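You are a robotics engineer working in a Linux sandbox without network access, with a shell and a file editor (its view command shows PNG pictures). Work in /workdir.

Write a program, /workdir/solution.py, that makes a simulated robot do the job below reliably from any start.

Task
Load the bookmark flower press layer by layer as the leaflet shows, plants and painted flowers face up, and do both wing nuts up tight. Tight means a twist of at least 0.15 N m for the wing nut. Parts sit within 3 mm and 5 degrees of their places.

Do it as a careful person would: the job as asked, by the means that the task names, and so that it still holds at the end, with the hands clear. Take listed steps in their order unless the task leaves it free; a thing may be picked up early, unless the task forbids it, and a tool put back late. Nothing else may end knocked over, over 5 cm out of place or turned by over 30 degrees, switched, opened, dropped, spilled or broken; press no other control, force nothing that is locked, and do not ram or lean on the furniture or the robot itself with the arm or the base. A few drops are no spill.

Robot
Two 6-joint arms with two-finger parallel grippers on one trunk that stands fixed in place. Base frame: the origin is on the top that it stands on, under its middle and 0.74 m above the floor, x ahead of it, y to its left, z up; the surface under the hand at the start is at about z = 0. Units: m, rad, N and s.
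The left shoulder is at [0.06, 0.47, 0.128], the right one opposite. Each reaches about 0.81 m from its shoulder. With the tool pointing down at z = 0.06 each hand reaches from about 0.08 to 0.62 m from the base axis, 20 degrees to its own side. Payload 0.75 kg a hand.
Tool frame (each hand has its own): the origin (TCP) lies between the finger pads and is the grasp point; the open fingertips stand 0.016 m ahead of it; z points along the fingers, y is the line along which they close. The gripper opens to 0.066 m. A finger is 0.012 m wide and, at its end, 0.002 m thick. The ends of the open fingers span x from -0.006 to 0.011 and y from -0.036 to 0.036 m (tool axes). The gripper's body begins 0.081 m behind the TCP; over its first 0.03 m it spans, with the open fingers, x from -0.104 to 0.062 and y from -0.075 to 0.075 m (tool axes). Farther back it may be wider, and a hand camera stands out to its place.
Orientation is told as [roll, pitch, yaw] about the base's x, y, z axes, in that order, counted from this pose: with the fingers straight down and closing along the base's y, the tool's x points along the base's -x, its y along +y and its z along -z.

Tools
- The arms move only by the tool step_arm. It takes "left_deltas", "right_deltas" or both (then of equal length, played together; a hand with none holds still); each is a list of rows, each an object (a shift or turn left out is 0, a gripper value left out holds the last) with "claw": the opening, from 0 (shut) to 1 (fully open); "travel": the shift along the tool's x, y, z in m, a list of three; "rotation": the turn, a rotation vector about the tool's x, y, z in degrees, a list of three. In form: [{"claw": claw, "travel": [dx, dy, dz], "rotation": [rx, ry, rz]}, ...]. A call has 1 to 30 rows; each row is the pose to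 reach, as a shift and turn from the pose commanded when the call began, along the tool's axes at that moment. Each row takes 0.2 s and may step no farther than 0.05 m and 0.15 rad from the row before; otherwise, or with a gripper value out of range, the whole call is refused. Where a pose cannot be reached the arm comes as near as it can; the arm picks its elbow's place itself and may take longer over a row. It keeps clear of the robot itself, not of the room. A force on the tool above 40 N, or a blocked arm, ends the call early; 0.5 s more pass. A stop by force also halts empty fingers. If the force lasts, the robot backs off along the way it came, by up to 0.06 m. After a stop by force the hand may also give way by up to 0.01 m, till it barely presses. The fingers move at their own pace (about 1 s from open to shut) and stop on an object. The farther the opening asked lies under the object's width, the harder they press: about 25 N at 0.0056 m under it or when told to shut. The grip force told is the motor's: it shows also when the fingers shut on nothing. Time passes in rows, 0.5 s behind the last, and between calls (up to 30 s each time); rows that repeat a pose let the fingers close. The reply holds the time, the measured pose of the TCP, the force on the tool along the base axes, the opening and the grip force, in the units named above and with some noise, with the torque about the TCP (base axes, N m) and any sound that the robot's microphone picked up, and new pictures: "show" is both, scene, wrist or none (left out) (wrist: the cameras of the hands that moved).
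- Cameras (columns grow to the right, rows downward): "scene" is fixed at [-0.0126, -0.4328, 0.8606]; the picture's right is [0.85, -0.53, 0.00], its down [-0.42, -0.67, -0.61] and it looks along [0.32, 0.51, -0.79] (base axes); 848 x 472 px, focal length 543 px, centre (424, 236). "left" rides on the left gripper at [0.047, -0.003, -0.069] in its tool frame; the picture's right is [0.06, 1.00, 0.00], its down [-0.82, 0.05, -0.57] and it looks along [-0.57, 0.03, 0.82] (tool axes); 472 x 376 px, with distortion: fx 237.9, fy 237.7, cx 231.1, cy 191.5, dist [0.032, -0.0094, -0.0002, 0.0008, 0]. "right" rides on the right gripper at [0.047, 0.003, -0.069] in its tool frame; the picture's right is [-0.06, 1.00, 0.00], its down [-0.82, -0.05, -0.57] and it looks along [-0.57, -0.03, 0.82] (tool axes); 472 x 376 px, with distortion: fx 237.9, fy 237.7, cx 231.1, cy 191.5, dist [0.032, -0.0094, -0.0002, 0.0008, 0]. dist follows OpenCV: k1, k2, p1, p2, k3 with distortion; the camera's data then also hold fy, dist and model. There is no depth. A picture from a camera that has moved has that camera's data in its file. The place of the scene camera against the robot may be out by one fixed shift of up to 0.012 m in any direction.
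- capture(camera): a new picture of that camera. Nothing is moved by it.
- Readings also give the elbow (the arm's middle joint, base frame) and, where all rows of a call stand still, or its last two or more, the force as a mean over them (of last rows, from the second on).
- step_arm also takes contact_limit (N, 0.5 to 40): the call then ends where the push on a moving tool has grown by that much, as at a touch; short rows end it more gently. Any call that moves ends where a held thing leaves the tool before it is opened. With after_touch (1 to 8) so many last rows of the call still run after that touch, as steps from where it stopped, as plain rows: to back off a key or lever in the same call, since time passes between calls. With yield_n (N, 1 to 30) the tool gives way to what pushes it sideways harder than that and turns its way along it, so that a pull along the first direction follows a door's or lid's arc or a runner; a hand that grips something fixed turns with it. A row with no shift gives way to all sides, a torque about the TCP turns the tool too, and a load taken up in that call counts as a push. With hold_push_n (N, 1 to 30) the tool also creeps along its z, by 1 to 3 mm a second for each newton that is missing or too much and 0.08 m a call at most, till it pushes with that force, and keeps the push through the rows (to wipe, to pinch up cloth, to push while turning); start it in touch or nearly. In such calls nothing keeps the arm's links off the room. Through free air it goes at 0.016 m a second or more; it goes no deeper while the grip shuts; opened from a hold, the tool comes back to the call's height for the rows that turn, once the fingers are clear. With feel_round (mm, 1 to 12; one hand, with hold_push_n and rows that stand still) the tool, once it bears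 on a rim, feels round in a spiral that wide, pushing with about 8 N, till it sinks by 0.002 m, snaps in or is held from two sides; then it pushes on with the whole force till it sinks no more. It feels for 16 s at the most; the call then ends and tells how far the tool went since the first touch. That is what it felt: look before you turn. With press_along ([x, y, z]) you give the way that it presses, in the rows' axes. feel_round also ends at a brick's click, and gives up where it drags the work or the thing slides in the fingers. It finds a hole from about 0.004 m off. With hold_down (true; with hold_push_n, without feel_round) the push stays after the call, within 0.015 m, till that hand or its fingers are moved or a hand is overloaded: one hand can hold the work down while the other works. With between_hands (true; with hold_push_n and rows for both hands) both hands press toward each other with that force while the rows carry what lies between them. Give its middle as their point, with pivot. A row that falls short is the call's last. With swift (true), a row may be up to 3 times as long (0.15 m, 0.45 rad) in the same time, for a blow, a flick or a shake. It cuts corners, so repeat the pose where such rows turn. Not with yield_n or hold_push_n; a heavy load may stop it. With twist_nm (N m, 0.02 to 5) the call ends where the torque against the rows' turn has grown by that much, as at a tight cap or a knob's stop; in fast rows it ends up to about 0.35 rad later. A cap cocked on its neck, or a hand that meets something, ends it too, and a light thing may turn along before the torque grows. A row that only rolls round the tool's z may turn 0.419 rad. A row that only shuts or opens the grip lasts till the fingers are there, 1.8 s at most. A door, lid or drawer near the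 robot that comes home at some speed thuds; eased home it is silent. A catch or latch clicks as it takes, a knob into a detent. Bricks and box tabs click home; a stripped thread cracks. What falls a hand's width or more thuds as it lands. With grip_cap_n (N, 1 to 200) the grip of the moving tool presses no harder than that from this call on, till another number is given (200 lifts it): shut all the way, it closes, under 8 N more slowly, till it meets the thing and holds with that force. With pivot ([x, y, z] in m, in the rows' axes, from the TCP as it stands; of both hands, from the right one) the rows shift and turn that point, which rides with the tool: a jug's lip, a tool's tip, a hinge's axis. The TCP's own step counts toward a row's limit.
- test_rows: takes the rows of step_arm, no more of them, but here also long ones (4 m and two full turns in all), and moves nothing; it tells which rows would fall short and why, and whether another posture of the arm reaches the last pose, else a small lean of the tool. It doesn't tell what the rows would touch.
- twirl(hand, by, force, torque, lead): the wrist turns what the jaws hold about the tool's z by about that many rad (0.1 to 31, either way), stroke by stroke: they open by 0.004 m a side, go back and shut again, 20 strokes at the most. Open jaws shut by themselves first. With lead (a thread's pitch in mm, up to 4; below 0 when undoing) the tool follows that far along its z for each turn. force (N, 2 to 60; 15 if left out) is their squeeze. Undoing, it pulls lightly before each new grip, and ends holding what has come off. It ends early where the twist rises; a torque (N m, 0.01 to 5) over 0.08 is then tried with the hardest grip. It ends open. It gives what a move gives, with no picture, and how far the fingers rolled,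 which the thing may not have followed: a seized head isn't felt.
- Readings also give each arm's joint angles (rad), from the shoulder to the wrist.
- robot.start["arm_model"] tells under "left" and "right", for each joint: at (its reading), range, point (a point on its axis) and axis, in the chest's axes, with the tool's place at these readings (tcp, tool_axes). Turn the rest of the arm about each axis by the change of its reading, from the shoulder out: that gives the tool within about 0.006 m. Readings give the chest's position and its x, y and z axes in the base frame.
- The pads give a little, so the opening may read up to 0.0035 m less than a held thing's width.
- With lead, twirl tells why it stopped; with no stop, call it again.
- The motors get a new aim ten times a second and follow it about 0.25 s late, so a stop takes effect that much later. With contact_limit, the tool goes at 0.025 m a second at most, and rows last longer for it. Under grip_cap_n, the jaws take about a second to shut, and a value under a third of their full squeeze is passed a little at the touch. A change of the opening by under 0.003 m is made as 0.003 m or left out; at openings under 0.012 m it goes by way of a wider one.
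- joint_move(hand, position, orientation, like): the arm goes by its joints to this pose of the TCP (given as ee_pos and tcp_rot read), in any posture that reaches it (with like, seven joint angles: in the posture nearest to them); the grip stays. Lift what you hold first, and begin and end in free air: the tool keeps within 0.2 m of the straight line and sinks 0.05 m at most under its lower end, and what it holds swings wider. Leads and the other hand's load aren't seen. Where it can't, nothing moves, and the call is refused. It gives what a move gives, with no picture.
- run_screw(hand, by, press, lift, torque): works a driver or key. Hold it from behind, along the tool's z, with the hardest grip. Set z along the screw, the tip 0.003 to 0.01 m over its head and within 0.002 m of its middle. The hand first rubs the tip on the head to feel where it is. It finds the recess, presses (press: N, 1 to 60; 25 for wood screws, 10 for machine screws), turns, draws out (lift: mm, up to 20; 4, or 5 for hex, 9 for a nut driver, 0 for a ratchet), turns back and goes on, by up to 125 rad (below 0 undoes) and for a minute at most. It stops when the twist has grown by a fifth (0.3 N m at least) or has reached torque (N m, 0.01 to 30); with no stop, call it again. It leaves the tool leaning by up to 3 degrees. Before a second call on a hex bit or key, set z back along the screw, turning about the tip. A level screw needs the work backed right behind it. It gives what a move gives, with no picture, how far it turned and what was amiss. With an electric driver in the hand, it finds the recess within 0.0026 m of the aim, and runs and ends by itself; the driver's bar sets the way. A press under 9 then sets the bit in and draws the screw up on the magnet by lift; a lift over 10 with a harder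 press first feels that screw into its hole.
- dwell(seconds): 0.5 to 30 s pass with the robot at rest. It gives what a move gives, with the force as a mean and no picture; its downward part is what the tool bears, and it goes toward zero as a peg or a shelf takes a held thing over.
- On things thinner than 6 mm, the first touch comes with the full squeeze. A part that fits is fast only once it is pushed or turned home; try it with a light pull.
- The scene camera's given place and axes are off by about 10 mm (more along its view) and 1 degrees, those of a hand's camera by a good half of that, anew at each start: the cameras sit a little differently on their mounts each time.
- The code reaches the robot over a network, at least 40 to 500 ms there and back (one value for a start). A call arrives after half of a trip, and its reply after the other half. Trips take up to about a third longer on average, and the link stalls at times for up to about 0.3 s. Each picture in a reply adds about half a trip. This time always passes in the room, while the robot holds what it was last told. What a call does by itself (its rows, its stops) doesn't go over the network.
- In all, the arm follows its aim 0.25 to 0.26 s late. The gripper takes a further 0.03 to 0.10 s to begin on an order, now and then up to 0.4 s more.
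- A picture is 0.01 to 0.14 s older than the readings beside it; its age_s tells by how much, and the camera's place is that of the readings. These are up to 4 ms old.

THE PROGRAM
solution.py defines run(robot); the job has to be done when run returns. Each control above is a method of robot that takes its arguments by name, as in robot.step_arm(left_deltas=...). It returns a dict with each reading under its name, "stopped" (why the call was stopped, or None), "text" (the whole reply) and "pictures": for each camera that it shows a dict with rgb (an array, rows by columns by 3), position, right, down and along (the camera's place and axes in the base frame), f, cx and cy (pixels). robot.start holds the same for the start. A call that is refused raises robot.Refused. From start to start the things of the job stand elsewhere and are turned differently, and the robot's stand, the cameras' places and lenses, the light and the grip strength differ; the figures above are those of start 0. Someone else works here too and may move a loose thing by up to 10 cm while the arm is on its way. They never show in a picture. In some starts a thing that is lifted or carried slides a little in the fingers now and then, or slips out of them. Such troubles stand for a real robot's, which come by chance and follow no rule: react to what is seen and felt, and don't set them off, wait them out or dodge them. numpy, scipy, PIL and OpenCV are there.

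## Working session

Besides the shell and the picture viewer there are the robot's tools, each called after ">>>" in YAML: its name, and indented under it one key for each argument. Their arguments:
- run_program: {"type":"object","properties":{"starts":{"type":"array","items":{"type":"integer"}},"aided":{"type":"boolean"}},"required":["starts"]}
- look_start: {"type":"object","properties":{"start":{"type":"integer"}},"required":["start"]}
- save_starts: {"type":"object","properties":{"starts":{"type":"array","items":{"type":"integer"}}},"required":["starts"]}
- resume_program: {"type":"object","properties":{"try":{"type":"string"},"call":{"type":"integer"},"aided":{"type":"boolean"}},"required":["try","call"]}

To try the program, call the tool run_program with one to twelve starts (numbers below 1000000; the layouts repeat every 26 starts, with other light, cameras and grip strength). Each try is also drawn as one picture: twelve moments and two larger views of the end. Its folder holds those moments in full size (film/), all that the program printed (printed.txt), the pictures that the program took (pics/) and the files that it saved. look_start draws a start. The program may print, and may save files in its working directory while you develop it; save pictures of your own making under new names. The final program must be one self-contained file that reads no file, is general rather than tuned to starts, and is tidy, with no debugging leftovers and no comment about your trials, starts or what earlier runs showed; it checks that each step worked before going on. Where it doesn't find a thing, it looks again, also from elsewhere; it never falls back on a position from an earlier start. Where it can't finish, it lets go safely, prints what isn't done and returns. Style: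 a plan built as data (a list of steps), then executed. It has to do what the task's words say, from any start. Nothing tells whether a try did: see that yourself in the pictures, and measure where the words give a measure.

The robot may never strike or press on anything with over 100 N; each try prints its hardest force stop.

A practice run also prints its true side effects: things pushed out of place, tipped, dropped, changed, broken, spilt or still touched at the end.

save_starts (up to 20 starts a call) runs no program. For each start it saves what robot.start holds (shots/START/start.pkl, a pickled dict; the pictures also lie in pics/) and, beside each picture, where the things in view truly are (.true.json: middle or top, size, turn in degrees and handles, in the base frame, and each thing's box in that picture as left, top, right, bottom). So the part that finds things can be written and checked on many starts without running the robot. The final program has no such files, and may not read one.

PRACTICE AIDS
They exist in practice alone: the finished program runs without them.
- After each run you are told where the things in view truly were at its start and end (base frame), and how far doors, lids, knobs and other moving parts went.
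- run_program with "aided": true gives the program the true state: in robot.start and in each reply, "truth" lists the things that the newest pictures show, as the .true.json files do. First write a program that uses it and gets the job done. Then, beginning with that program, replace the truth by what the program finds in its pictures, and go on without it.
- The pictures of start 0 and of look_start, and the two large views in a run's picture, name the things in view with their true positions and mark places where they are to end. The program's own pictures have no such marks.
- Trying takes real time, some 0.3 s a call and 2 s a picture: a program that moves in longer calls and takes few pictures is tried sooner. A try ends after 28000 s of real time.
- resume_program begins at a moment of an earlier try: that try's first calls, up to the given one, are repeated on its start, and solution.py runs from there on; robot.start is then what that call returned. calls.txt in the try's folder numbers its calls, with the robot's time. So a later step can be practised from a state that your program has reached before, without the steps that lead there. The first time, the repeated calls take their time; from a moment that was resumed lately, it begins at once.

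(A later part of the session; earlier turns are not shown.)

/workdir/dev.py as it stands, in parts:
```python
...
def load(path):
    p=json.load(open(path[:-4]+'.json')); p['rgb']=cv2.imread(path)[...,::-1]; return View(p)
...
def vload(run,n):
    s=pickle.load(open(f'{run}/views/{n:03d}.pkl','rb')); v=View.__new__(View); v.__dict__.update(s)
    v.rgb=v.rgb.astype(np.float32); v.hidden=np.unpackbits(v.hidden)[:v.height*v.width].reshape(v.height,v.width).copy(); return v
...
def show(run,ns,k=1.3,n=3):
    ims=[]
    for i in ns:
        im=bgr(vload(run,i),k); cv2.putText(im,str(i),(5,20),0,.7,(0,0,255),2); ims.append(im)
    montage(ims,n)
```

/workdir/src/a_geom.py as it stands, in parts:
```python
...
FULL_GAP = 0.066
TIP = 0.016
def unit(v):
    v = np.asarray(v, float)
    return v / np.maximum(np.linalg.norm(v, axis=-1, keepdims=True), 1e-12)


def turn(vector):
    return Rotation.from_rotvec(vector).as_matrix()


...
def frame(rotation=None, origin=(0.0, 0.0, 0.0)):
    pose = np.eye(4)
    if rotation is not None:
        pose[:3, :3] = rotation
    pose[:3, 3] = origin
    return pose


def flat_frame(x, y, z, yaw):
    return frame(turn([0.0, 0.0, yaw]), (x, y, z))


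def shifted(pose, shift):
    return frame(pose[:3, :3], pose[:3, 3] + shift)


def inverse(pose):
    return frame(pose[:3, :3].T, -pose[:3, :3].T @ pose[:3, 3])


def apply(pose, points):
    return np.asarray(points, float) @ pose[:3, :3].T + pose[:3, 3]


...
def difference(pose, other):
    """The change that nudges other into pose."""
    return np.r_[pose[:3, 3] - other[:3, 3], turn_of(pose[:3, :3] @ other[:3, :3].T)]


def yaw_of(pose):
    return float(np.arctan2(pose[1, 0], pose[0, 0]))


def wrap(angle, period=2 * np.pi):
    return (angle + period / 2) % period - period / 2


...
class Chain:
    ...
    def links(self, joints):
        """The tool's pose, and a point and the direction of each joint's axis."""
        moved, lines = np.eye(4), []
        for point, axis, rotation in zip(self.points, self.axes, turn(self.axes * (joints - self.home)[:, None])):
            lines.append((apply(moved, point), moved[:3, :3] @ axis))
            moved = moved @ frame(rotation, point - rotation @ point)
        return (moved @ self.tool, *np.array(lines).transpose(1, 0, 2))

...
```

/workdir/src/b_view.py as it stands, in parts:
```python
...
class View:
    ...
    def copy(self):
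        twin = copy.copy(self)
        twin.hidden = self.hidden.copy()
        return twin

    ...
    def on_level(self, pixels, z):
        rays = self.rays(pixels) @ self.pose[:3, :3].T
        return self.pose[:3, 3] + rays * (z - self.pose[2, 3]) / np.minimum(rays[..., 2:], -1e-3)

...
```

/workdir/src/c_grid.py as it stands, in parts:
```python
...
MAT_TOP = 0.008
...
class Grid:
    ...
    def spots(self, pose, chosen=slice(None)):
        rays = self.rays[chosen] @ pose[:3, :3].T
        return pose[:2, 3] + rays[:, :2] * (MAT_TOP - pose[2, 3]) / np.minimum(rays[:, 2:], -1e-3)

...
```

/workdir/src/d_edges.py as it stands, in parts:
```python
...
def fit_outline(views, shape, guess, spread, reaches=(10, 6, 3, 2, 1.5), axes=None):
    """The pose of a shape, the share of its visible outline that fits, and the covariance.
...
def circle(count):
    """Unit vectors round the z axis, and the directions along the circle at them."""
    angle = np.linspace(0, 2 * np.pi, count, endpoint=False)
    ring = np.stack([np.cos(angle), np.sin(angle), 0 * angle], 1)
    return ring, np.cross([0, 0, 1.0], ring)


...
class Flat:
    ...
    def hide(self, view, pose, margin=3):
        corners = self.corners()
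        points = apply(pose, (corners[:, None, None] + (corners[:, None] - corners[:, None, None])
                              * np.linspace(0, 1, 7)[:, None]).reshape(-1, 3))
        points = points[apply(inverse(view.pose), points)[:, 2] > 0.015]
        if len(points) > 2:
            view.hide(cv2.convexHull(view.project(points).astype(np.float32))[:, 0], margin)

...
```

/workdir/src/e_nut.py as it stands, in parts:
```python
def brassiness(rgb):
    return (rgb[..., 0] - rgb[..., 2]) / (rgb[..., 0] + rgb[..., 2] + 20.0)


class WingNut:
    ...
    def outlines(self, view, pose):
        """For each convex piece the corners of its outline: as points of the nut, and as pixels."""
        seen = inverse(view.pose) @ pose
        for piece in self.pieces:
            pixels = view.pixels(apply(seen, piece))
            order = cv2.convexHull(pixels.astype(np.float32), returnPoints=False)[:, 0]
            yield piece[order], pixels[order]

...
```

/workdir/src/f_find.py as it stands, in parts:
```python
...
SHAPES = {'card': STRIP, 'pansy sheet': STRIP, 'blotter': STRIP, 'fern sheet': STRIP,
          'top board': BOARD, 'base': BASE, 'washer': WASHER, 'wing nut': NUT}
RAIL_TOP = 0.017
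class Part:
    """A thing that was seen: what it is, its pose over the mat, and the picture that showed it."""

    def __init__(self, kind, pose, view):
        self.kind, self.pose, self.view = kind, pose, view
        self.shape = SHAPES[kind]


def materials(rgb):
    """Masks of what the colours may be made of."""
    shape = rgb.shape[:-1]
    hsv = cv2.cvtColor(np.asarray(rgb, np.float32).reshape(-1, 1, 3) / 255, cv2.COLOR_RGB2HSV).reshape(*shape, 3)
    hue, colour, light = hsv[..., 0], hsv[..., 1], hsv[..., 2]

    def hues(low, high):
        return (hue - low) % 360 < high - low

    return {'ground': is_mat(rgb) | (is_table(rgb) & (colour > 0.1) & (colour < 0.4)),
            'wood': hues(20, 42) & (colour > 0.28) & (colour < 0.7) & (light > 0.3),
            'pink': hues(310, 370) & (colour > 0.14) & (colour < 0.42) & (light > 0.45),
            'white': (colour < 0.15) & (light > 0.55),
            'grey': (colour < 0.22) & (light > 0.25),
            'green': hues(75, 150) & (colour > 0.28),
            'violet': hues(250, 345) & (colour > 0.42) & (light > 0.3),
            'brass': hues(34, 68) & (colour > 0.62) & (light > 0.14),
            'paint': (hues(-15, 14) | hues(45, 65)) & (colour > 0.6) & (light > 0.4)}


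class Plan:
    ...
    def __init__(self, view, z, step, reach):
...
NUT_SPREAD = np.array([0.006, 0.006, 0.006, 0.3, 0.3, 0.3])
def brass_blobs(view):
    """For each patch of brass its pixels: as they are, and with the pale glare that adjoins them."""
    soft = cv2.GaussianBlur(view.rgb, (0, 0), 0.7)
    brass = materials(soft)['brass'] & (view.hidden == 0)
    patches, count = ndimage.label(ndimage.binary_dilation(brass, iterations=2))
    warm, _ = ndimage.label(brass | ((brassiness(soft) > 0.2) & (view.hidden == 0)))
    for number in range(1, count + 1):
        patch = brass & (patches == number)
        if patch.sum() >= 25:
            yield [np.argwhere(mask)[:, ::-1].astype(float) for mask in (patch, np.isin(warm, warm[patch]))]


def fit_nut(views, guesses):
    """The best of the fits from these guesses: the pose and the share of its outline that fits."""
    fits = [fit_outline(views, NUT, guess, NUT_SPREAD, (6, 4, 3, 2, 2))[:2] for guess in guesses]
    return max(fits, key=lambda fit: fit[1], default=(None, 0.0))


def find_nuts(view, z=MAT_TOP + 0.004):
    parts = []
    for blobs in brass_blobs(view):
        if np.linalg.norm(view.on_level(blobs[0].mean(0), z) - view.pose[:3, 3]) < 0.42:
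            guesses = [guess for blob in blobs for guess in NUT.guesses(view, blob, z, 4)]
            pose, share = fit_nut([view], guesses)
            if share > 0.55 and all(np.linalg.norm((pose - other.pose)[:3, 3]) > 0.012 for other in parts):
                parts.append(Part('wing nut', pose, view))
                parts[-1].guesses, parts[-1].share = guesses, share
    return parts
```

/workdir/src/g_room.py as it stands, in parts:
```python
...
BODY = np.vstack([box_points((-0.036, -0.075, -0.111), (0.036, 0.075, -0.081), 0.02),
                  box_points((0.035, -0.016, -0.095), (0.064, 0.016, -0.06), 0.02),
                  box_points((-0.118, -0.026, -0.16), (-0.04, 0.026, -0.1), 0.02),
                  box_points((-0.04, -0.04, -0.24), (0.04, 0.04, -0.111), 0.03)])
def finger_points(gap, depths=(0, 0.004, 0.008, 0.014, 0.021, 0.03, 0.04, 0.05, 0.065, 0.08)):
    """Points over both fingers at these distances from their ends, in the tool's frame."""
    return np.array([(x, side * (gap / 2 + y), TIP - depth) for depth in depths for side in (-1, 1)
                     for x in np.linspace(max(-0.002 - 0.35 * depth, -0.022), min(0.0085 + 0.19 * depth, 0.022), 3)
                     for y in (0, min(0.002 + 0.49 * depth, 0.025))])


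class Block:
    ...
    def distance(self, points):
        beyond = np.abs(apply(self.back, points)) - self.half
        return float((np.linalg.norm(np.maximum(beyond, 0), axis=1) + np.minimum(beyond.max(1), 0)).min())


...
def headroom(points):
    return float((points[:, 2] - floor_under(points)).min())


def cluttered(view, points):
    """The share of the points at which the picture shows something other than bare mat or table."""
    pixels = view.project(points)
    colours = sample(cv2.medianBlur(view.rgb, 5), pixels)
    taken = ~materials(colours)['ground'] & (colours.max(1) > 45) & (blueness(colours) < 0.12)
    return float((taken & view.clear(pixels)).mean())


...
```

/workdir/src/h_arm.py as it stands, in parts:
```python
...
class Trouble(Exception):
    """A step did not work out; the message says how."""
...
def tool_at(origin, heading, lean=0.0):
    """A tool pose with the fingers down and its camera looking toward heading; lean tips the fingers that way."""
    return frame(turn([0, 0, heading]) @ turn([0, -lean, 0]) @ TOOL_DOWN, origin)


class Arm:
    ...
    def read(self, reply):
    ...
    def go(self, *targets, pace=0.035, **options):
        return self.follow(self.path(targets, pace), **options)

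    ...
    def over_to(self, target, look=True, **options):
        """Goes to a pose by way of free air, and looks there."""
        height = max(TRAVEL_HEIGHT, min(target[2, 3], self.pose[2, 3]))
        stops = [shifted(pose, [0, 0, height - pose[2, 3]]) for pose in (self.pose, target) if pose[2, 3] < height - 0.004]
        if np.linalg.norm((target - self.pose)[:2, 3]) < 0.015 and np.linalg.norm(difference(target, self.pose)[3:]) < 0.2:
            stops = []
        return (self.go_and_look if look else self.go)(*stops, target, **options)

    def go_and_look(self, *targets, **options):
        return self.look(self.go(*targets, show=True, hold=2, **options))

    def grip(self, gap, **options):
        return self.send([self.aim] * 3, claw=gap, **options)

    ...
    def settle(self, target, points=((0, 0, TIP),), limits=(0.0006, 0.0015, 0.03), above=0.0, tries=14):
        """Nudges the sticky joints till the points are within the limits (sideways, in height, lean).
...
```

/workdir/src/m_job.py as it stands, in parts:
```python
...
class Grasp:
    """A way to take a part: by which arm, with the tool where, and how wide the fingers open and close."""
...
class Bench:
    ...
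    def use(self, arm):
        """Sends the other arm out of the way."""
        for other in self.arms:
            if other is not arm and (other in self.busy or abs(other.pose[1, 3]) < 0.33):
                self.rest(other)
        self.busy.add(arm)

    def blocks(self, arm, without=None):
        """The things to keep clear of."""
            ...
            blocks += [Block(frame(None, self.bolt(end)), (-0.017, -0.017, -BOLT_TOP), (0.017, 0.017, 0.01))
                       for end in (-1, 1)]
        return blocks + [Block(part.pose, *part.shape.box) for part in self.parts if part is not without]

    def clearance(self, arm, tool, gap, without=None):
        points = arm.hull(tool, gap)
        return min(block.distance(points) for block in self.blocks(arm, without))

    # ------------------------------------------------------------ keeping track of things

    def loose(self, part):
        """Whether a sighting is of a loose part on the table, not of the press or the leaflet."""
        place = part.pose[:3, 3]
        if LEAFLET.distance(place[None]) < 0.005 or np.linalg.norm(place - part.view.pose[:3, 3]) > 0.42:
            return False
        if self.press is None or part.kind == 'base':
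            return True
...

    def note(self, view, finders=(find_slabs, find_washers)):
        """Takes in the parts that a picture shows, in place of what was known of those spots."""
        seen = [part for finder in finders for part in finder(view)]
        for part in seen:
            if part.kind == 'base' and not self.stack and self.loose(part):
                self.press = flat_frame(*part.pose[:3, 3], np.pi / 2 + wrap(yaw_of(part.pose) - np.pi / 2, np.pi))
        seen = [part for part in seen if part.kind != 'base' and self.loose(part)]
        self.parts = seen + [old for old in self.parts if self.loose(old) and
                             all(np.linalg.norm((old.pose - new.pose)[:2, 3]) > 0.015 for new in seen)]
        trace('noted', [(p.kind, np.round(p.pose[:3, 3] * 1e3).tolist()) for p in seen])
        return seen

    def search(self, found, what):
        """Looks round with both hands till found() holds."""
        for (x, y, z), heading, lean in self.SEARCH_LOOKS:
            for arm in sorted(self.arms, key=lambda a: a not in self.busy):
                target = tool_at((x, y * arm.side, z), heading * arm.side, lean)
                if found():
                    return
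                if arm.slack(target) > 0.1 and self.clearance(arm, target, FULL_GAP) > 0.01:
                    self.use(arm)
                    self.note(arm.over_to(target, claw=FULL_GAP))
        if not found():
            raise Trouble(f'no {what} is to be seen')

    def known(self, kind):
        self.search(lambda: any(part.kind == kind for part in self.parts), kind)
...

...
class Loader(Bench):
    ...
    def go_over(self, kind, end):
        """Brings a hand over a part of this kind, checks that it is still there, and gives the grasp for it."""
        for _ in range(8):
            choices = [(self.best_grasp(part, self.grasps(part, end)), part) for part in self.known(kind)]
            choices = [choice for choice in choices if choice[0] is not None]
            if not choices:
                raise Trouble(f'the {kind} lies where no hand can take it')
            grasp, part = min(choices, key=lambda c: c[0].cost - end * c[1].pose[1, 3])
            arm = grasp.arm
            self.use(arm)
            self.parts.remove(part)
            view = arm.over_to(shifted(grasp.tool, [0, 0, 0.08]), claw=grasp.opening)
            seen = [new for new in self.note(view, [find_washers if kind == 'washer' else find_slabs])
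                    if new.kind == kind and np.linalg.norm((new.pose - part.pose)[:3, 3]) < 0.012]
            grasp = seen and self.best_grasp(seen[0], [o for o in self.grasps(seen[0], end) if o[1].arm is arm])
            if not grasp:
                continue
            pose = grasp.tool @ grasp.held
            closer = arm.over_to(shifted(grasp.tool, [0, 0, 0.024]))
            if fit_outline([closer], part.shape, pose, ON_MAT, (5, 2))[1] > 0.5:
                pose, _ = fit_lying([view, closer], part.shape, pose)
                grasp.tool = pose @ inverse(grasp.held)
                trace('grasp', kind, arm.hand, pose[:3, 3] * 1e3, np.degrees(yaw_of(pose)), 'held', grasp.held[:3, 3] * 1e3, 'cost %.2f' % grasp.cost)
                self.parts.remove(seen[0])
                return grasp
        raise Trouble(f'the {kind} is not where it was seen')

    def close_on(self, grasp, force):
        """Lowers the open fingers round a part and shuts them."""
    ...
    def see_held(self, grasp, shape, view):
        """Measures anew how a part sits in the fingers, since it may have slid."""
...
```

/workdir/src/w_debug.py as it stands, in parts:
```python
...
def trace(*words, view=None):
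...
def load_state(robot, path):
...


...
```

View /workdir/tmp/a.png

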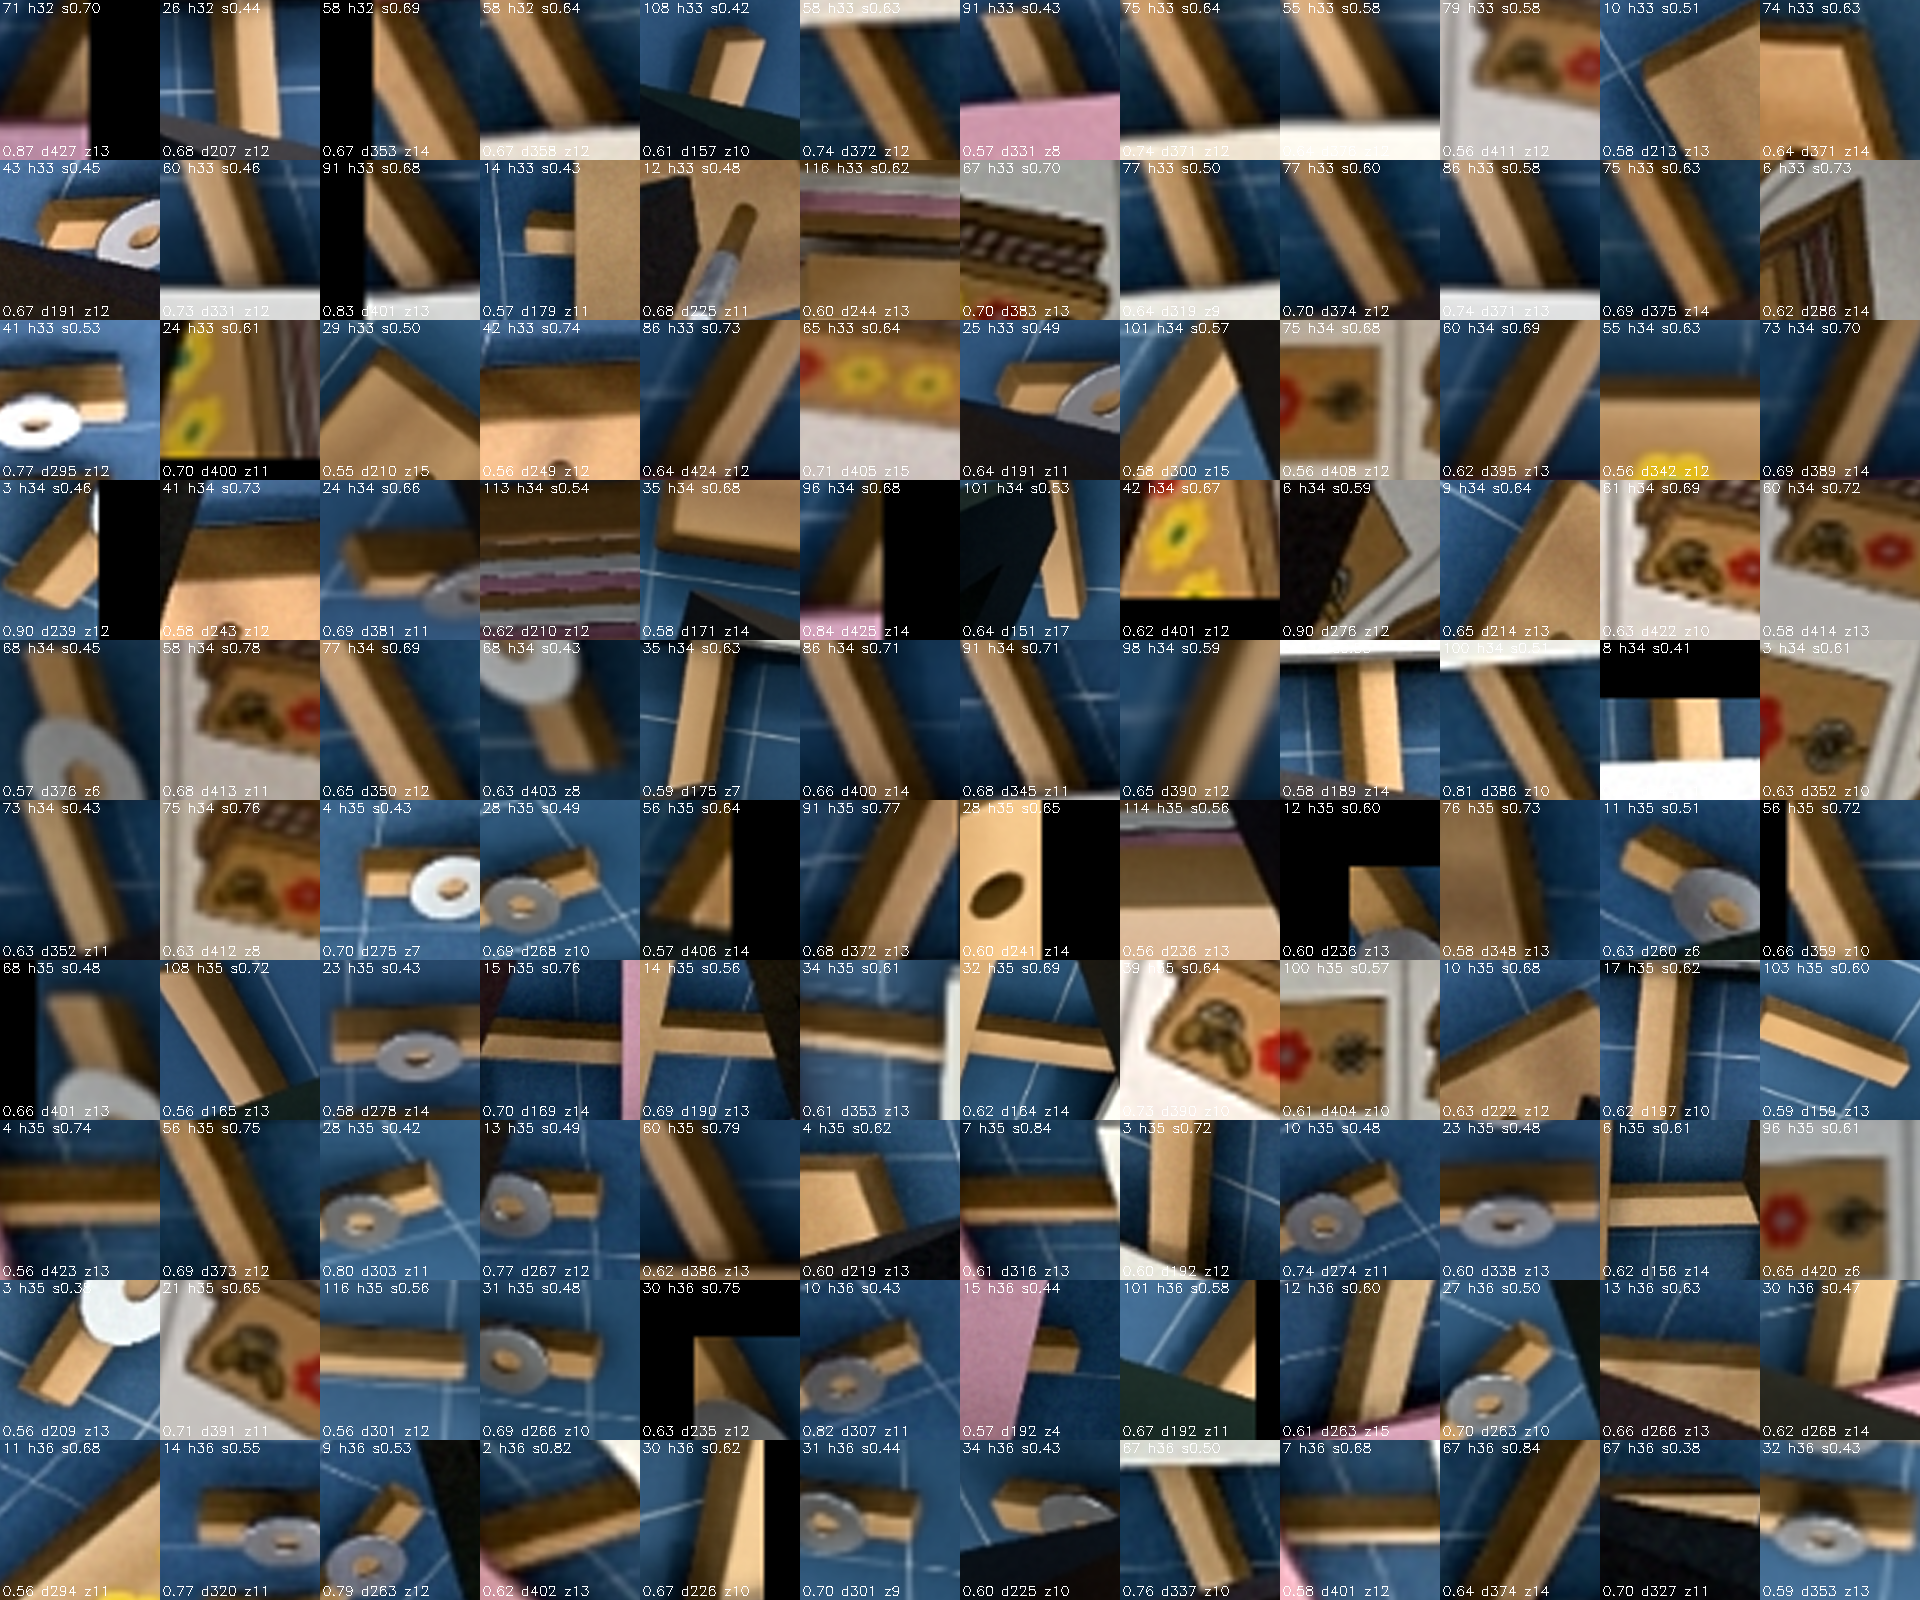

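View /workdir/tmp/b.png

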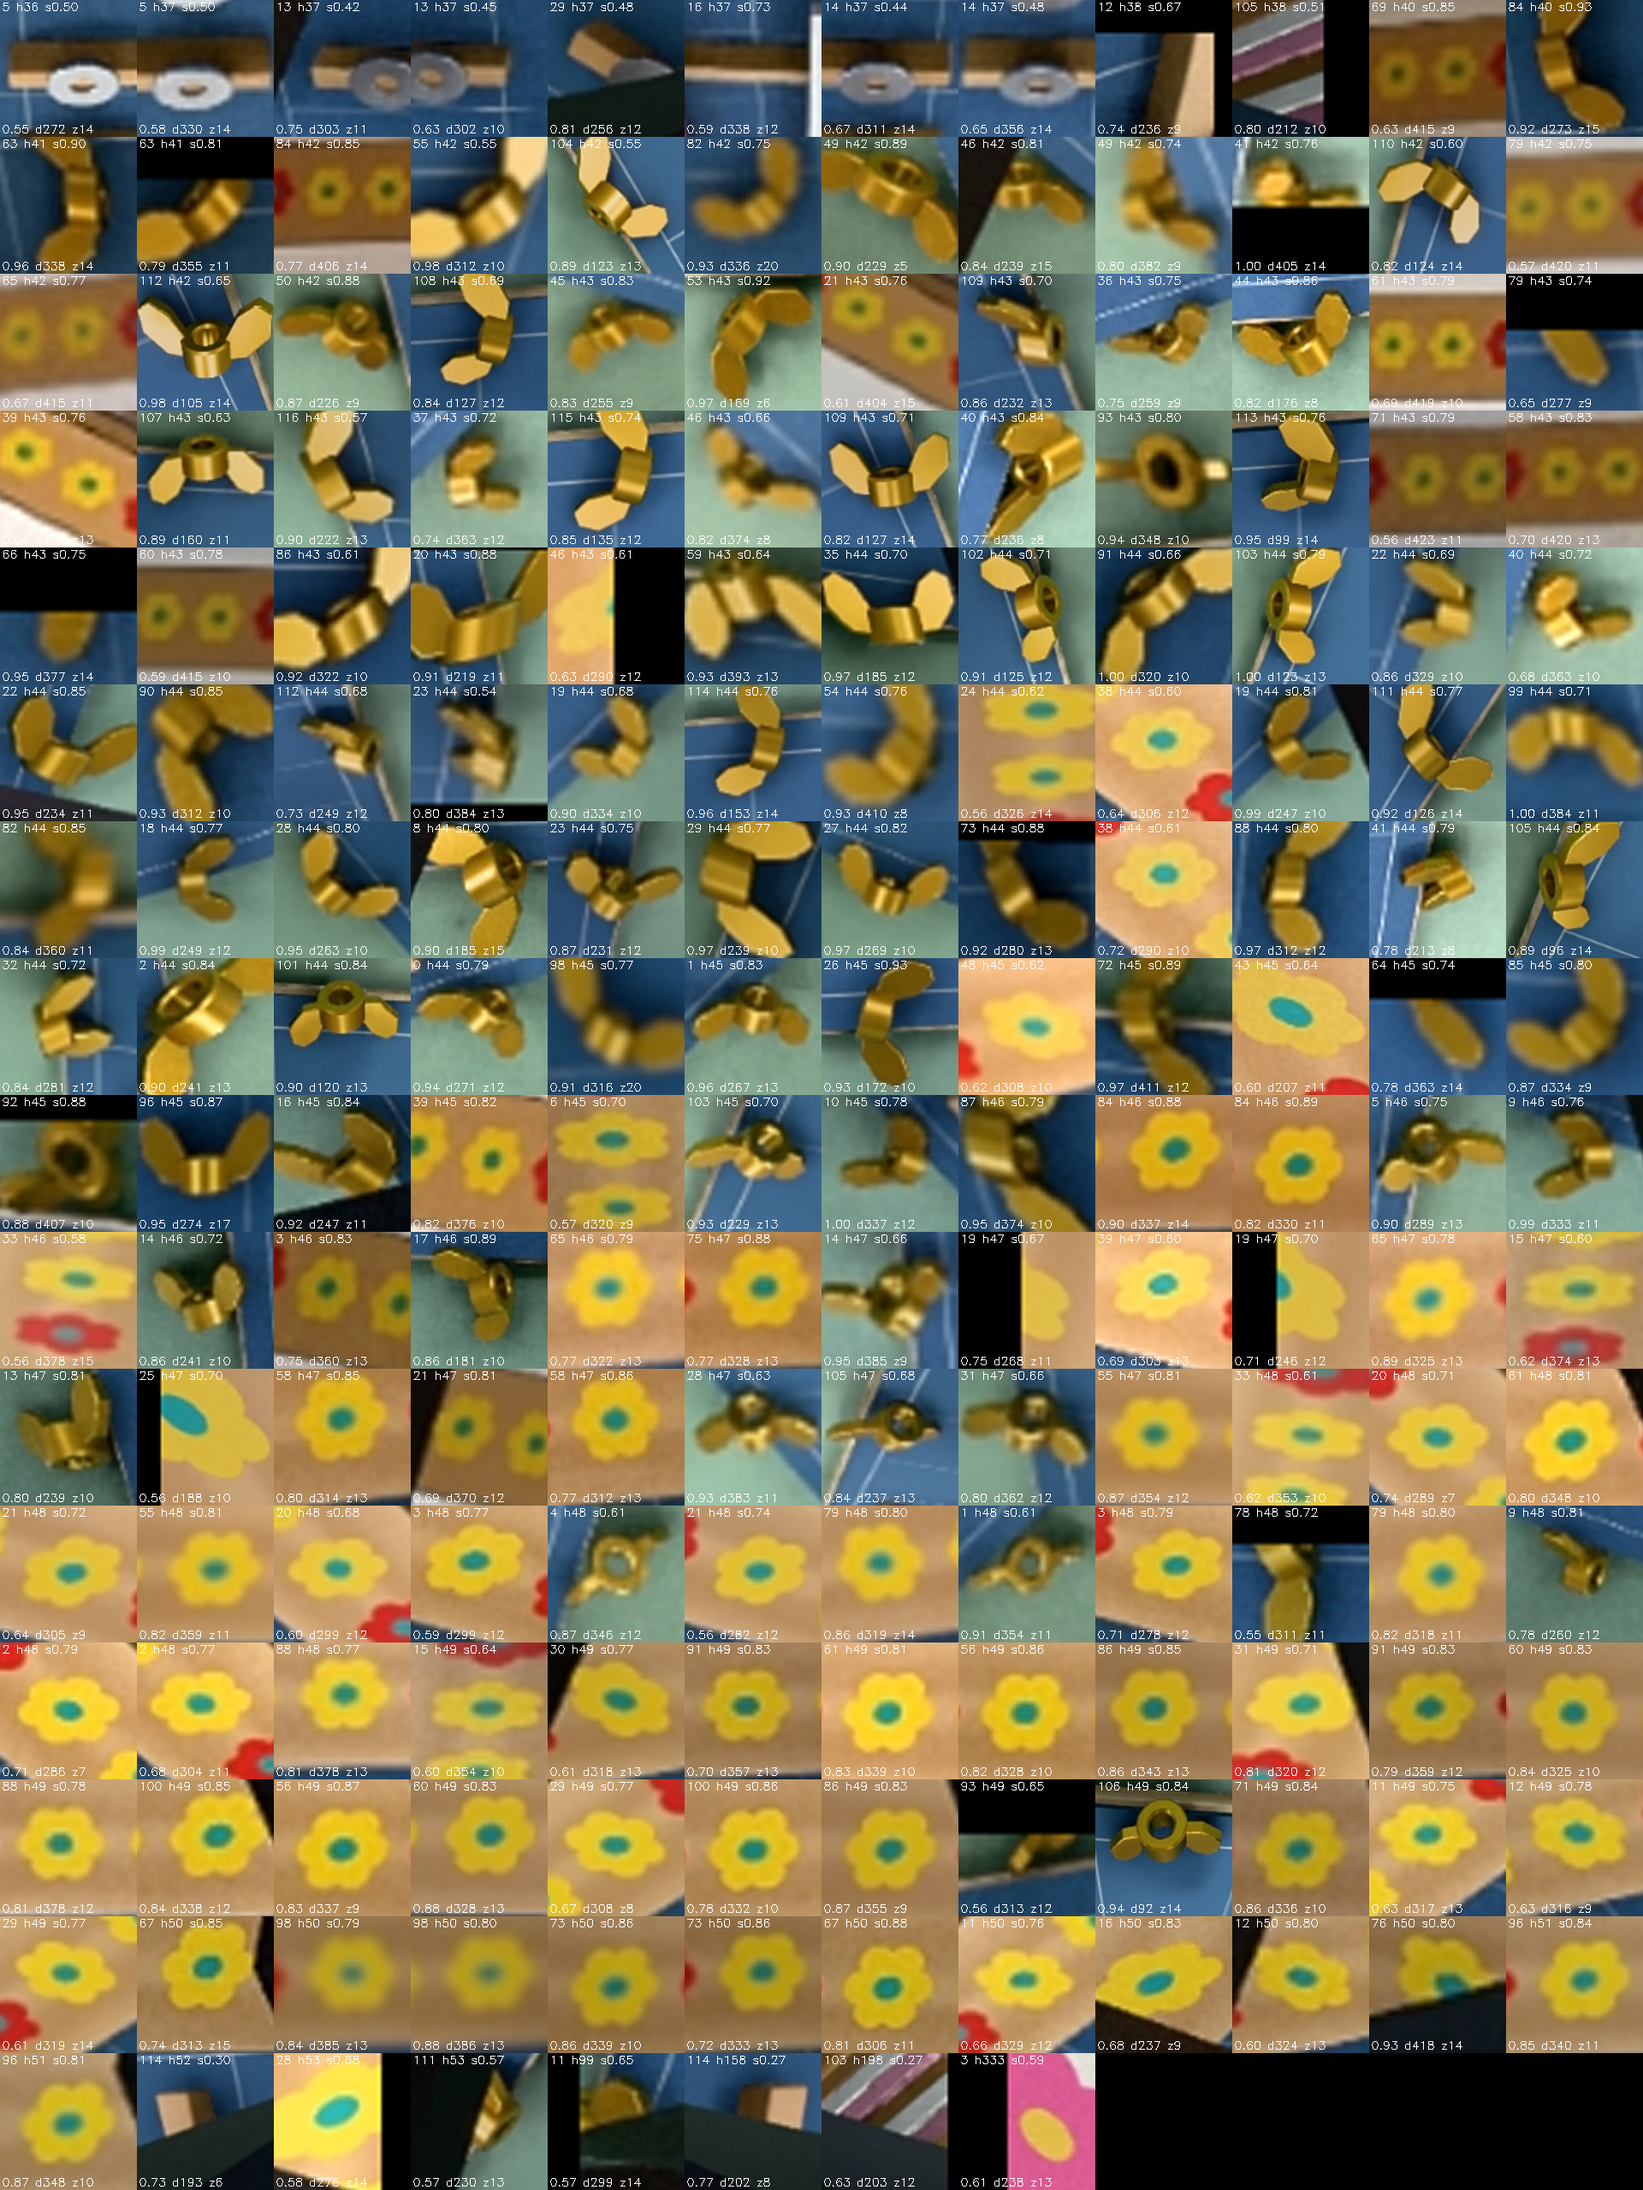

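```bash
cd /workdir && python - <<'E'
s=open('src/f_find.py').read()
s=s.replace("hues(34, 68) & (colour > 0.62)","hues(39, 68) & (colour > 0.62)")
s=s.replace("if patch.sum() >= 25:","if patch.sum() >= 15:")
a=s.index("def find_nuts")
s=s[:a]+'''def is_brass(view, pose):
    """Whether the picture is brass-coloured where a nut at this pose would show."""
    inside = np.zeros_like(view.hidden)
    for _, pixels in NUT.outlines(view, pose):
        cv2.fillPoly(inside, [np.round(pixels).astype(np.int32)], 1)
    colours = view.rgb[(inside > 0) & (view.hidden == 0)]
    yellow = (colours[:, 1] - colours[:, 2] > 0.645 * (colours[:, 0] - colours[:, 2])) & (brassiness(colours) > 0.2)
    return len(colours) > 20 and yellow.mean() > 0.45


def find_nuts(view, z=MAT_TOP + 0.004):
    parts = []
    for blobs in brass_blobs(view):
        if np.linalg.norm(view.on_level(blobs[0].mean(0), z) - view.pose[:3, 3]) < 0.42:
            guesses = [guess for blob in blobs for guess in NUT.guesses(view, blob, z, 4)]
            pose, share = fit_nut([view], guesses)
            if share > 0.55 and is_brass(view, pose):
                parts.append((share, Part('wing nut', pose, view, guesses)))
    parts = [part for _, part in sorted(parts, key=lambda found: -found[0])]
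    return [part for rank, part in enumerate(parts)
            if all(np.linalg.norm(part.middle - better.middle) > 0.015 for better in parts[:rank])]
'''
s=s.replace('''    def __init__(self, kind, pose, view):
        self.kind, self.pose, self.view = kind, pose, view
        self.shape = SHAPES[kind]
''','''    def __init__(self, kind, pose, view, guesses=()):
        self.kind, self.pose, self.view, self.guesses = kind, pose, view, list(guesses)
        self.shape = SHAPES[kind]

    @property
    def middle(self):
        return apply(self.pose, np.mean(self.shape.box, 0))
''')
open('src/f_find.py','w').write(s)
s=open('src/m_job.py').read()
s=s.replace("def note(self, view, finders=(find_slabs, find_washers)):","def note(self, view, kind=None):")
s=s.replace('''        seen = [part for finder in finders for part in finder(view)]
''','''        finders = {'washer': [find_washers], 'wing nut': [find_nuts]}.get(kind, [find_slabs, find_washers])
        seen = [part for finder in finders for part in finder(view)]
''')
s=s.replace("self.note(view, [find_washers if kind == 'washer' else find_slabs])","self.note(view, kind)")
s=s.replace("self.note(arm.over_to(target, claw=FULL_GAP))","self.note(arm.over_to(target, claw=FULL_GAP), what)")
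s=s.replace("np.linalg.norm((old.pose - new.pose)[:2, 3]) > 0.015","np.linalg.norm((old.middle - new.middle)[:2]) > 0.015")
s=s.replace('''    # ------------------------------------------------------------ keeping track''','''    def strain(self, arm, tool, gap, without=None):
        """What it costs to have the tool at a pose: nothing in easy reach and in the clear, endless if impossible."""
        slack = arm.slack(tool)
        if slack < 0.08:
            return np.inf
        room = min(self.clearance(arm, tool, gap, without), apply(tool, BODY)[:, 2].min() - RAIL_TOP)
        return 3 * max(0.0, 0.4 - slack) + 150 * max(0.0, 0.005 - room) if room > 0.001 else np.inf

    # ------------------------------------------------------------ keeping track''')
open('src/m_job.py','w').write(s)
E
cat > src/n_nuts.py <<'E'


# ---------------------------------------------------------------- standing the wing nuts up

class NutHandler(Loader):
    """Fetches a wing nut; one that lies on its side is first stood up, so that it can be taken from above."""

    WIDTH, OPENING = 0.0327, 0.045
    LEANS = np.radians([-38, -30, -15, 0, 15, 30, 38, 46])
    HEADINGS = np.radians(np.arange(0, 360, 30))
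    SPOTS = [(x, side * y) for side in (-1, 1) for x, y in
             ((-0.11, 0.08), (-0.11, 0.125), (-0.135, 0.1), (-0.08, 0.135), (0.07, 0.11), (0.08, 0.05))]

    def own_arm(self, end):
        return next(arm for arm in self.arms if arm.side == end)

    def measure_nut(self, end):
        """Looks closely and from two sides at the nut that lies handiest for this end, and gives it."""
        for _ in range(6):
            part = max(self.known('wing nut'), key=lambda nut: end * nut.pose[1, 3] + (nut.pose[2, 2] > 0.9))
            self.parts.remove(part)
            choices = []
            for arm, heading in itertools.product(self.arms, self.HEADINGS):
                over = flat_frame(*part.middle, heading)
                looks = [over @ tool_at((0.015, 0, 0.05), 0.0, lean) for lean in (-0.3, 0.25)]
                cost = sum(self.strain(arm, look, self.OPENING) for look in looks) + 0.3 * (arm not in self.busy)
                choices.append((cost + 0.1 * abs(wrap(heading + arm.side)), arm, looks))
            cost, arm, looks = min(choices, key=lambda choice: choice[0])
            if cost == np.inf:
                raise Trouble('a wing nut lies where no hand can get over it')
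            self.use(arm)
            sightings = []
            for look in looks:
                seen = self.note(arm.over_to(look, claw=self.OPENING), 'wing nut')
                sightings += [new for new in seen if np.linalg.norm((new.middle - part.middle)[:2]) < 0.025][:1]
                if not sightings:
                    break
            if len(sightings) == 2:
                nut = sightings[1]
                nut.views = [sighting.view for sighting in sightings]
                pose, share = fit_nut(nut.views, [guess for s in sightings for guess in [s.pose] + s.guesses[:4]])
                trace('nut', pose[:3, 3] * 1e3, 'axis', pose[:3, 2], 'wings', pose[:3, 0], '%.2f' % share)
                if share > 0.55:
                    nut.pose = pose
                    return nut
        raise Trouble('the wing nut is not to be made out')

    def tip_grasp(self, arm, pose, flip, lean):
        """The grasp across the ends of both wings, with the fingers clear of the floor."""
        across = flip * pose[:3, 0]
        ahead = unit(np.cross(across, [0, 0, 1.0]))
        over = frame(np.c_[ahead, across, np.cross(ahead, across)], apply(pose, [0, 0, NUT.GRIP_HEIGHT]))
        if pose[2, 2] > 0.9 and lean == 0:
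            deep, shallow = np.array([0, 0, TIP - 0.007]), np.array([0, 0, TIP - 0.004])
        else:
            deep, shallow = np.array([0.003, 0, TIP - 0.006]), np.array([0.003 + 0.005 * np.sign(lean), 0, TIP])
        for point in np.linspace(deep, shallow, 13):
            tool = over @ tool_at((0, 0, 0), 0.0, lean) @ frame(None, -point)
            if headroom(apply(tool, finger_points(self.WIDTH + 0.004, [0, 0.004]))) > 0.0004:
                break
        grasp = Grasp(arm, tool, pose, self.WIDTH, self.OPENING, 150 * max(0.0, point[2] - TIP + 0.002))
        grasp.lean, grasp.flip = lean, flip
        return grasp

    def nut_grasps(self, nut):
        """The grasps of a nut that can be made, the easiest first."""
        view = nut.view.copy()
        NUT.hide(view, nut.pose, 2)
        grasps = []
        for arm, flip, lean in itertools.product(self.arms, (1, -1), self.LEANS):
            grasp = self.tip_grasp(arm, nut.pose, flip, lean)
            grasp.cost += self.strain(arm, grasp.tool, grasp.opening, nut) + 0.1 * (arm not in self.busy)
            if grasp.cost < np.inf and arm.slack(shifted(grasp.tool, [0, 0, 0.09])) > 0.05:
                grasp.cost += 4 * cluttered(view, apply(grasp.tool, finger_points(grasp.opening, [0, 0.004])))
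                grasps.append(grasp)
        return sorted(grasps, key=lambda grasp: grasp.cost)

    @staticmethod
    def standing_lean(held):
        """The lean of the tool at which the nut in its fingers is upright."""
        return float(np.arctan2(-held[0, 2], -held[2, 2]))

    @staticmethod
    def set_down_pose(held, spot, heading, lean, gap):
        """The tool's pose with the held nut, or else the fingers, just over a spot of the mat."""
        tool = tool_at((0, 0, 0), heading, lean)
        lowest = apply(tool, np.vstack([apply(held, NUT.points), finger_points(gap, [0])]))[:, 2].min()
        middle = apply(tool @ held, NUT.MIDDLE)
        return shifted(tool, [spot[0] - middle[0], spot[1] - middle[1], MAT_TOP + 0.0003 - lowest])

    def set_downs(self, grasp, nut, end, tilt):
        """The places where a nut can be put down at this tilt and be taken on from, the easiest first."""
        arm = grasp.arm
        wanted = wrap(self.standing_lean(grasp.held) + tilt)
        lean = float(np.clip(wanted, self.LEANS[0], self.LEANS[-1]))
        if abs(wanted - lean) > 0.4:
            return []
        others = [block for block in self.blocks(arm, nut)]
        places = []
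        for spot, heading in itertools.product(self.spots, self.HEADINGS):
            if min(block.distance(np.array([[*spot, 0.015]])) for block in others) < 0.03:
                continue
            tool = self.set_down_pose(grasp.held, spot, heading, lean, self.WIDTH)
            cost = 4 * abs(wanted - lean) + self.strain(arm, tool, self.OPENING, nut)
            if cost == np.inf:
                continue
            if tilt == 0:
                onward = [(self.own_arm(end), tool_at((*spot, 0.028), heading + yaw)) for yaw in (0, np.pi)]
            else:
                lying = tool @ frame(turn([0, lean - wanted, 0])) @ grasp.held
                lying[:3, 3] += [*spot, MAT_TOP + 0.007] - apply(lying, NUT.MIDDLE)
                onward = [(arm, way.tool) for flip in (1, -1) for steep in self.LEANS[[0, -1]]
                          for way in [self.tip_grasp(arm, lying, flip, steep)]
                          if abs(self.standing_lean(way.held)) < 1.0]
            cost += min((self.strain(hand, pose, self.OPENING, nut) for hand, pose in onward), default=np.inf)
            if cost < np.inf:
                places.append((cost + 0.1 * abs(wrap(yaw_of(tool) - yaw_of(grasp.tool))), spot, heading, lean))
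        return sorted(places)

    def plan_shift(self, nut, grasps, end):
        """The grasp and the tilt for putting a nut down upright or, failing that, on its side in a handier way."""
        for tilts in ((0,), (np.pi / 2, -np.pi / 2)):
            options = []
            for grasp, tilt in itertools.product(grasps, tilts):
                wanted = wrap(self.standing_lean(grasp.held) + tilt)
                beyond = abs(wanted - np.clip(wanted, self.LEANS[0], self.LEANS[-1]))
                options.append((grasp.cost + 4 * beyond + 0.2 * abs(wanted), grasp, tilt))
            for _, grasp, tilt in sorted(options, key=lambda option: option[0])[:6]:
                if self.set_downs(grasp, nut, end, tilt):
                    return grasp, tilt
        raise Trouble('a wing nut lies where no hand can take it')

    def take_nut(self, nut, grasp, force):
        """Picks the nut up; tells whether it was still where it had been measured."""
        arm = grasp.arm
        self.use(arm)
        self.parts.remove(nut)
        view = arm.over_to(shifted(grasp.tool, [0, 0, 0.03]), claw=grasp.opening)
        if fit_outline([view], NUT, nut.pose, 0.3 * NUT_SPREAD, (4, 3, 2, 2))[1] < 0.5:
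            self.note(view, 'wing nut')
            return False
        pose, _, _ = fit_outline([view], NUT, nut.pose, np.array([0.002] * 2 + [0.0005] + [0.02] * 3), (4, 3, 2, 2))
        trace('take nut', arm.hand, 'lean', np.degrees(grasp.lean), 'moved', difference(pose, nut.pose) * 1e3, 'grip', apply(grasp.held, [0, 0, NUT.GRIP_HEIGHT]) * 1e3, grasp.cost)
        grasp.tool = pose @ inverse(grasp.held)
        self.close_on(grasp, force)
        self.see_held(grasp, NUT, arm.go_and_look(shifted(arm.pose, [0, 0, 0.025]), pace=0.008))
        return True

    def put_nut_down(self, grasp, end, tilt):
        arm = grasp.arm
        for _ in range(5):
            places = self.set_downs(grasp, None, end, tilt) or self.set_downs(grasp, None, end, np.pi / 2) \
                or self.set_downs(grasp, None, end, -np.pi / 2)
            if not places:
                break
            cost, spot, heading, lean = places[0]
            trace('set down', spot, np.degrees([heading, lean, self.standing_lean(grasp.held), tilt]), cost)
            view = arm.over_to(shifted(self.set_down_pose(grasp.held, spot, heading, lean, self.WIDTH), [0, 0, 0.03]))
            self.see_held(grasp, NUT, view)
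            NUT.hide(view, view.tool @ grasp.held)
            around = np.vstack([radius * circle(24)[0] for radius in (0.008, 0.016, 0.024)]) + [*spot, MAT_TOP]
            if cluttered(view, around) > 0.08:
                self.spots.remove(spot)
                continue
            tool = self.set_down_pose(grasp.held, spot, heading, lean, self.WIDTH)
            arm.go(shifted(tool, [0, 0, 0.001]), pace=0.005)
            arm.settle(tool, [apply(grasp.held, NUT.MIDDLE)], (0.003, 0.0005, 0.05), tries=6)
            arm.grip(self.WIDTH + 0.006)
            arm.grip(self.OPENING)
            self.note(arm.go_and_look(shifted(arm.pose, [0, 0, 0.04]), pace=0.008), 'wing nut')
            return
        raise Trouble('there is no free spot for the wing nut')

    def fetch_nut(self, end):
        """Ends with a nut held upright, from above, by the arm on that side."""
        self.spots = list(self.SPOTS)
        for _ in range(8):
            nut = self.measure_nut(end)
            grasps = self.nut_grasps(nut)
            ready = [grasp for grasp in grasps if grasp.arm.side == end and grasp.lean == 0 and grasp.cost < 1.0]
            if ready and nut.pose[2, 2] > 0.98:
                if self.take_nut(nut, ready[0], 15):
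                    return ready[0]
                continue
            grasp, tilt = self.plan_shift(nut, grasps, end)
            if self.take_nut(nut, grasp, 10):
                self.put_nut_down(grasp, end, tilt)
        raise Trouble('the wing nut does not come to stand upright')
E
cat > t1.py <<'E'
from dev import *
import time
class R: pass
job=load_state(R(),'/workdir/runs/009_start3/state_8.pkl'); job.__class__=NutHandler; job.spots=list(job.SPOTS)
for arm in job.arms:
    pose,pts,axes=arm.chain.links(arm.joints); print(apply(inverse(pose),pts[5]),axes[5]@pose[:3,:3],arm.chain.limits.T)
print(job.parts)
P=pickle.load(open('tmp/nutP2.pkl','rb'))
for pose,i,end in zip(P,(1,8),(1,-1)):
    nut=Part('wing nut',pose,vload('runs/010_start3',i)); t=time.time()
    gs=job.nut_grasps(nut); print(time.time()-t)
    for g in gs: print(g.arm.hand,g.flip,round(np.degrees(g.lean)),'%.2f'%g.cost,round(np.degrees(job.standing_lean(g.held))),(apply(g.held,[0,0,NUT.GRIP_HEIGHT])*1e3).round(1))
    g,tilt=job.plan_shift(nut,gs,end); print(time.time()-t,g.arm.hand,g.flip,g.lean,tilt)
    print(job.set_downs(g,nut,end,tilt)[:5])
E
python t1.py
```

```text
[ 0.      0.0001 -0.095 ] [-0.0008 -0.     -1.    ] [[-3.0543 -1.8151  0.0349 -3.0543 -1.8326 -3.0543]
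 [ 3.0543  1.2217  3.1067  3.0543  2.1991  3.0543]]
[-0.     0.    -0.095] [0.0008 0.     1.    ] [[-3.0543 -1.8151  0.0349 -3.0543 -1.8326 -3.0543]
 [ 3.0543  1.2217  3.1067  3.0543  2.1991  3.0543]]
[]
0.3529789447784424
left 1 -15 0.00 -133 [ 0.1  0.  13.5]
left -1 15 0.00 133 [ 5.9  0.  13.5]
left -1 30 0.00 148 [ 6.3 -0.  14. ]
left -1 38 0.00 156 [ 6.3 -0.  14. ]
right 1 -30 0.10 -148 [ 0.1  0.  13.5]
right 1 -15 0.10 -133 [ 0.1  0.  13.5]
right -1 15 0.10 133 [ 5.9  0.  13.5]
right -1 30 0.10 148 [ 6.3 -0.  14. ]
right -1 38 0.10 156 [ 6.3 -0.  14. ]
left 1 15 0.17 -103 [ 5.9  0.  13.5]
left -1 -15 0.17 103 [ 0.1 -0.  13.5]
right -1 46 0.21 164 [ 6.3 -0.  14. ]
left 1 -30 0.45 -148 [ 0.1  0.  13.5]
left 1 30 0.50 -88 [ 6.3  0.  14. ]
left 1 0 0.67 -118 [ 3.  0. 13.]
left -1 0 0.67 118 [ 3. -0. 13.]
right 1 0 0.77 -118 [ 3.  0. 13.]
right -1 0 0.77 118 [ 3. -0. 13.]
left 1 38 0.86 -80 [ 6.3  0.  14. ]
2.1117143630981445 left -1 0.2617993877991494 -1.5707963267948966
[(0.08889760433406445, (-0.135, 0.1), np.float64(1.0471975511965976), 0.7573986883752184), (0.08889760433406445, (-0.11, 0.125), np.float64(1.0471975511965976), 0.7573986883752184), (0.08889760433406445, (-0.08, 0.135), np.float64(1.0471975511965976), 0.7573986883752184), (0.11959911332229162, (-0.08, 0.135), np.float64(0.5235987755982988), 0.7573986883752184), (0.22526166102491488, (-0.135, 0.1), np.float64(4.1887902047863905), 0.7573986883752184)]
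0.346538782119751
right 1 -15 0.32 76 [-1.6  0.  15.5]
right -1 -15 0.32 -106 [-1.6  0.  15.5]
right -1 0 0.32 -91 [ 3.  -0.  15.5]
right -1 15 0.32 -76 [ 7.6 -0.  15.5]
left 1 30 0.52 121 [ 8.  0. 16.]
right 1 0 0.65 91 [ 3.   0.  15.5]
right 1 -30 0.90 61 [-1.6  0.  15.5]
right -1 -30 0.90 -121 [-1.6 -0.  15.5]
right 1 15 0.91 106 [ 7.6  0.  15.5]
left -1 -30 0.92 -121 [-1.6 -0.  15.5]
right -1 30 0.94 -61 [ 8.  0. 16.]
right 1 -38 1.07 53 [-1.6 -0.  15.5]
right -1 38 1.14 -53 [ 8. -0. 16.]
right 1 30 1.17 121 [ 8.  0. 16.]
1.9033896923065186 right 1 -0.6632251157578453 0
[(0.5556181616886009, (-0.135, -0.1), np.float64(5.235987755982989), 0.8028514559173916), (0.5556181616886009, (-0.11, -0.125), np.float64(5.235987755982989), 0.8028514559173916), (0.5556181616886009, (-0.11, -0.08), np.float64(5.235987755982989), 0.8028514559173916), (0.5556181616886009, (-0.08, -0.135), np.float64(5.235987755982989), 0.8028514559173916), (0.6079780392484307, (-0.135, -0.1), np.float64(5.759586531581287), 0.8028514559173916)]
```

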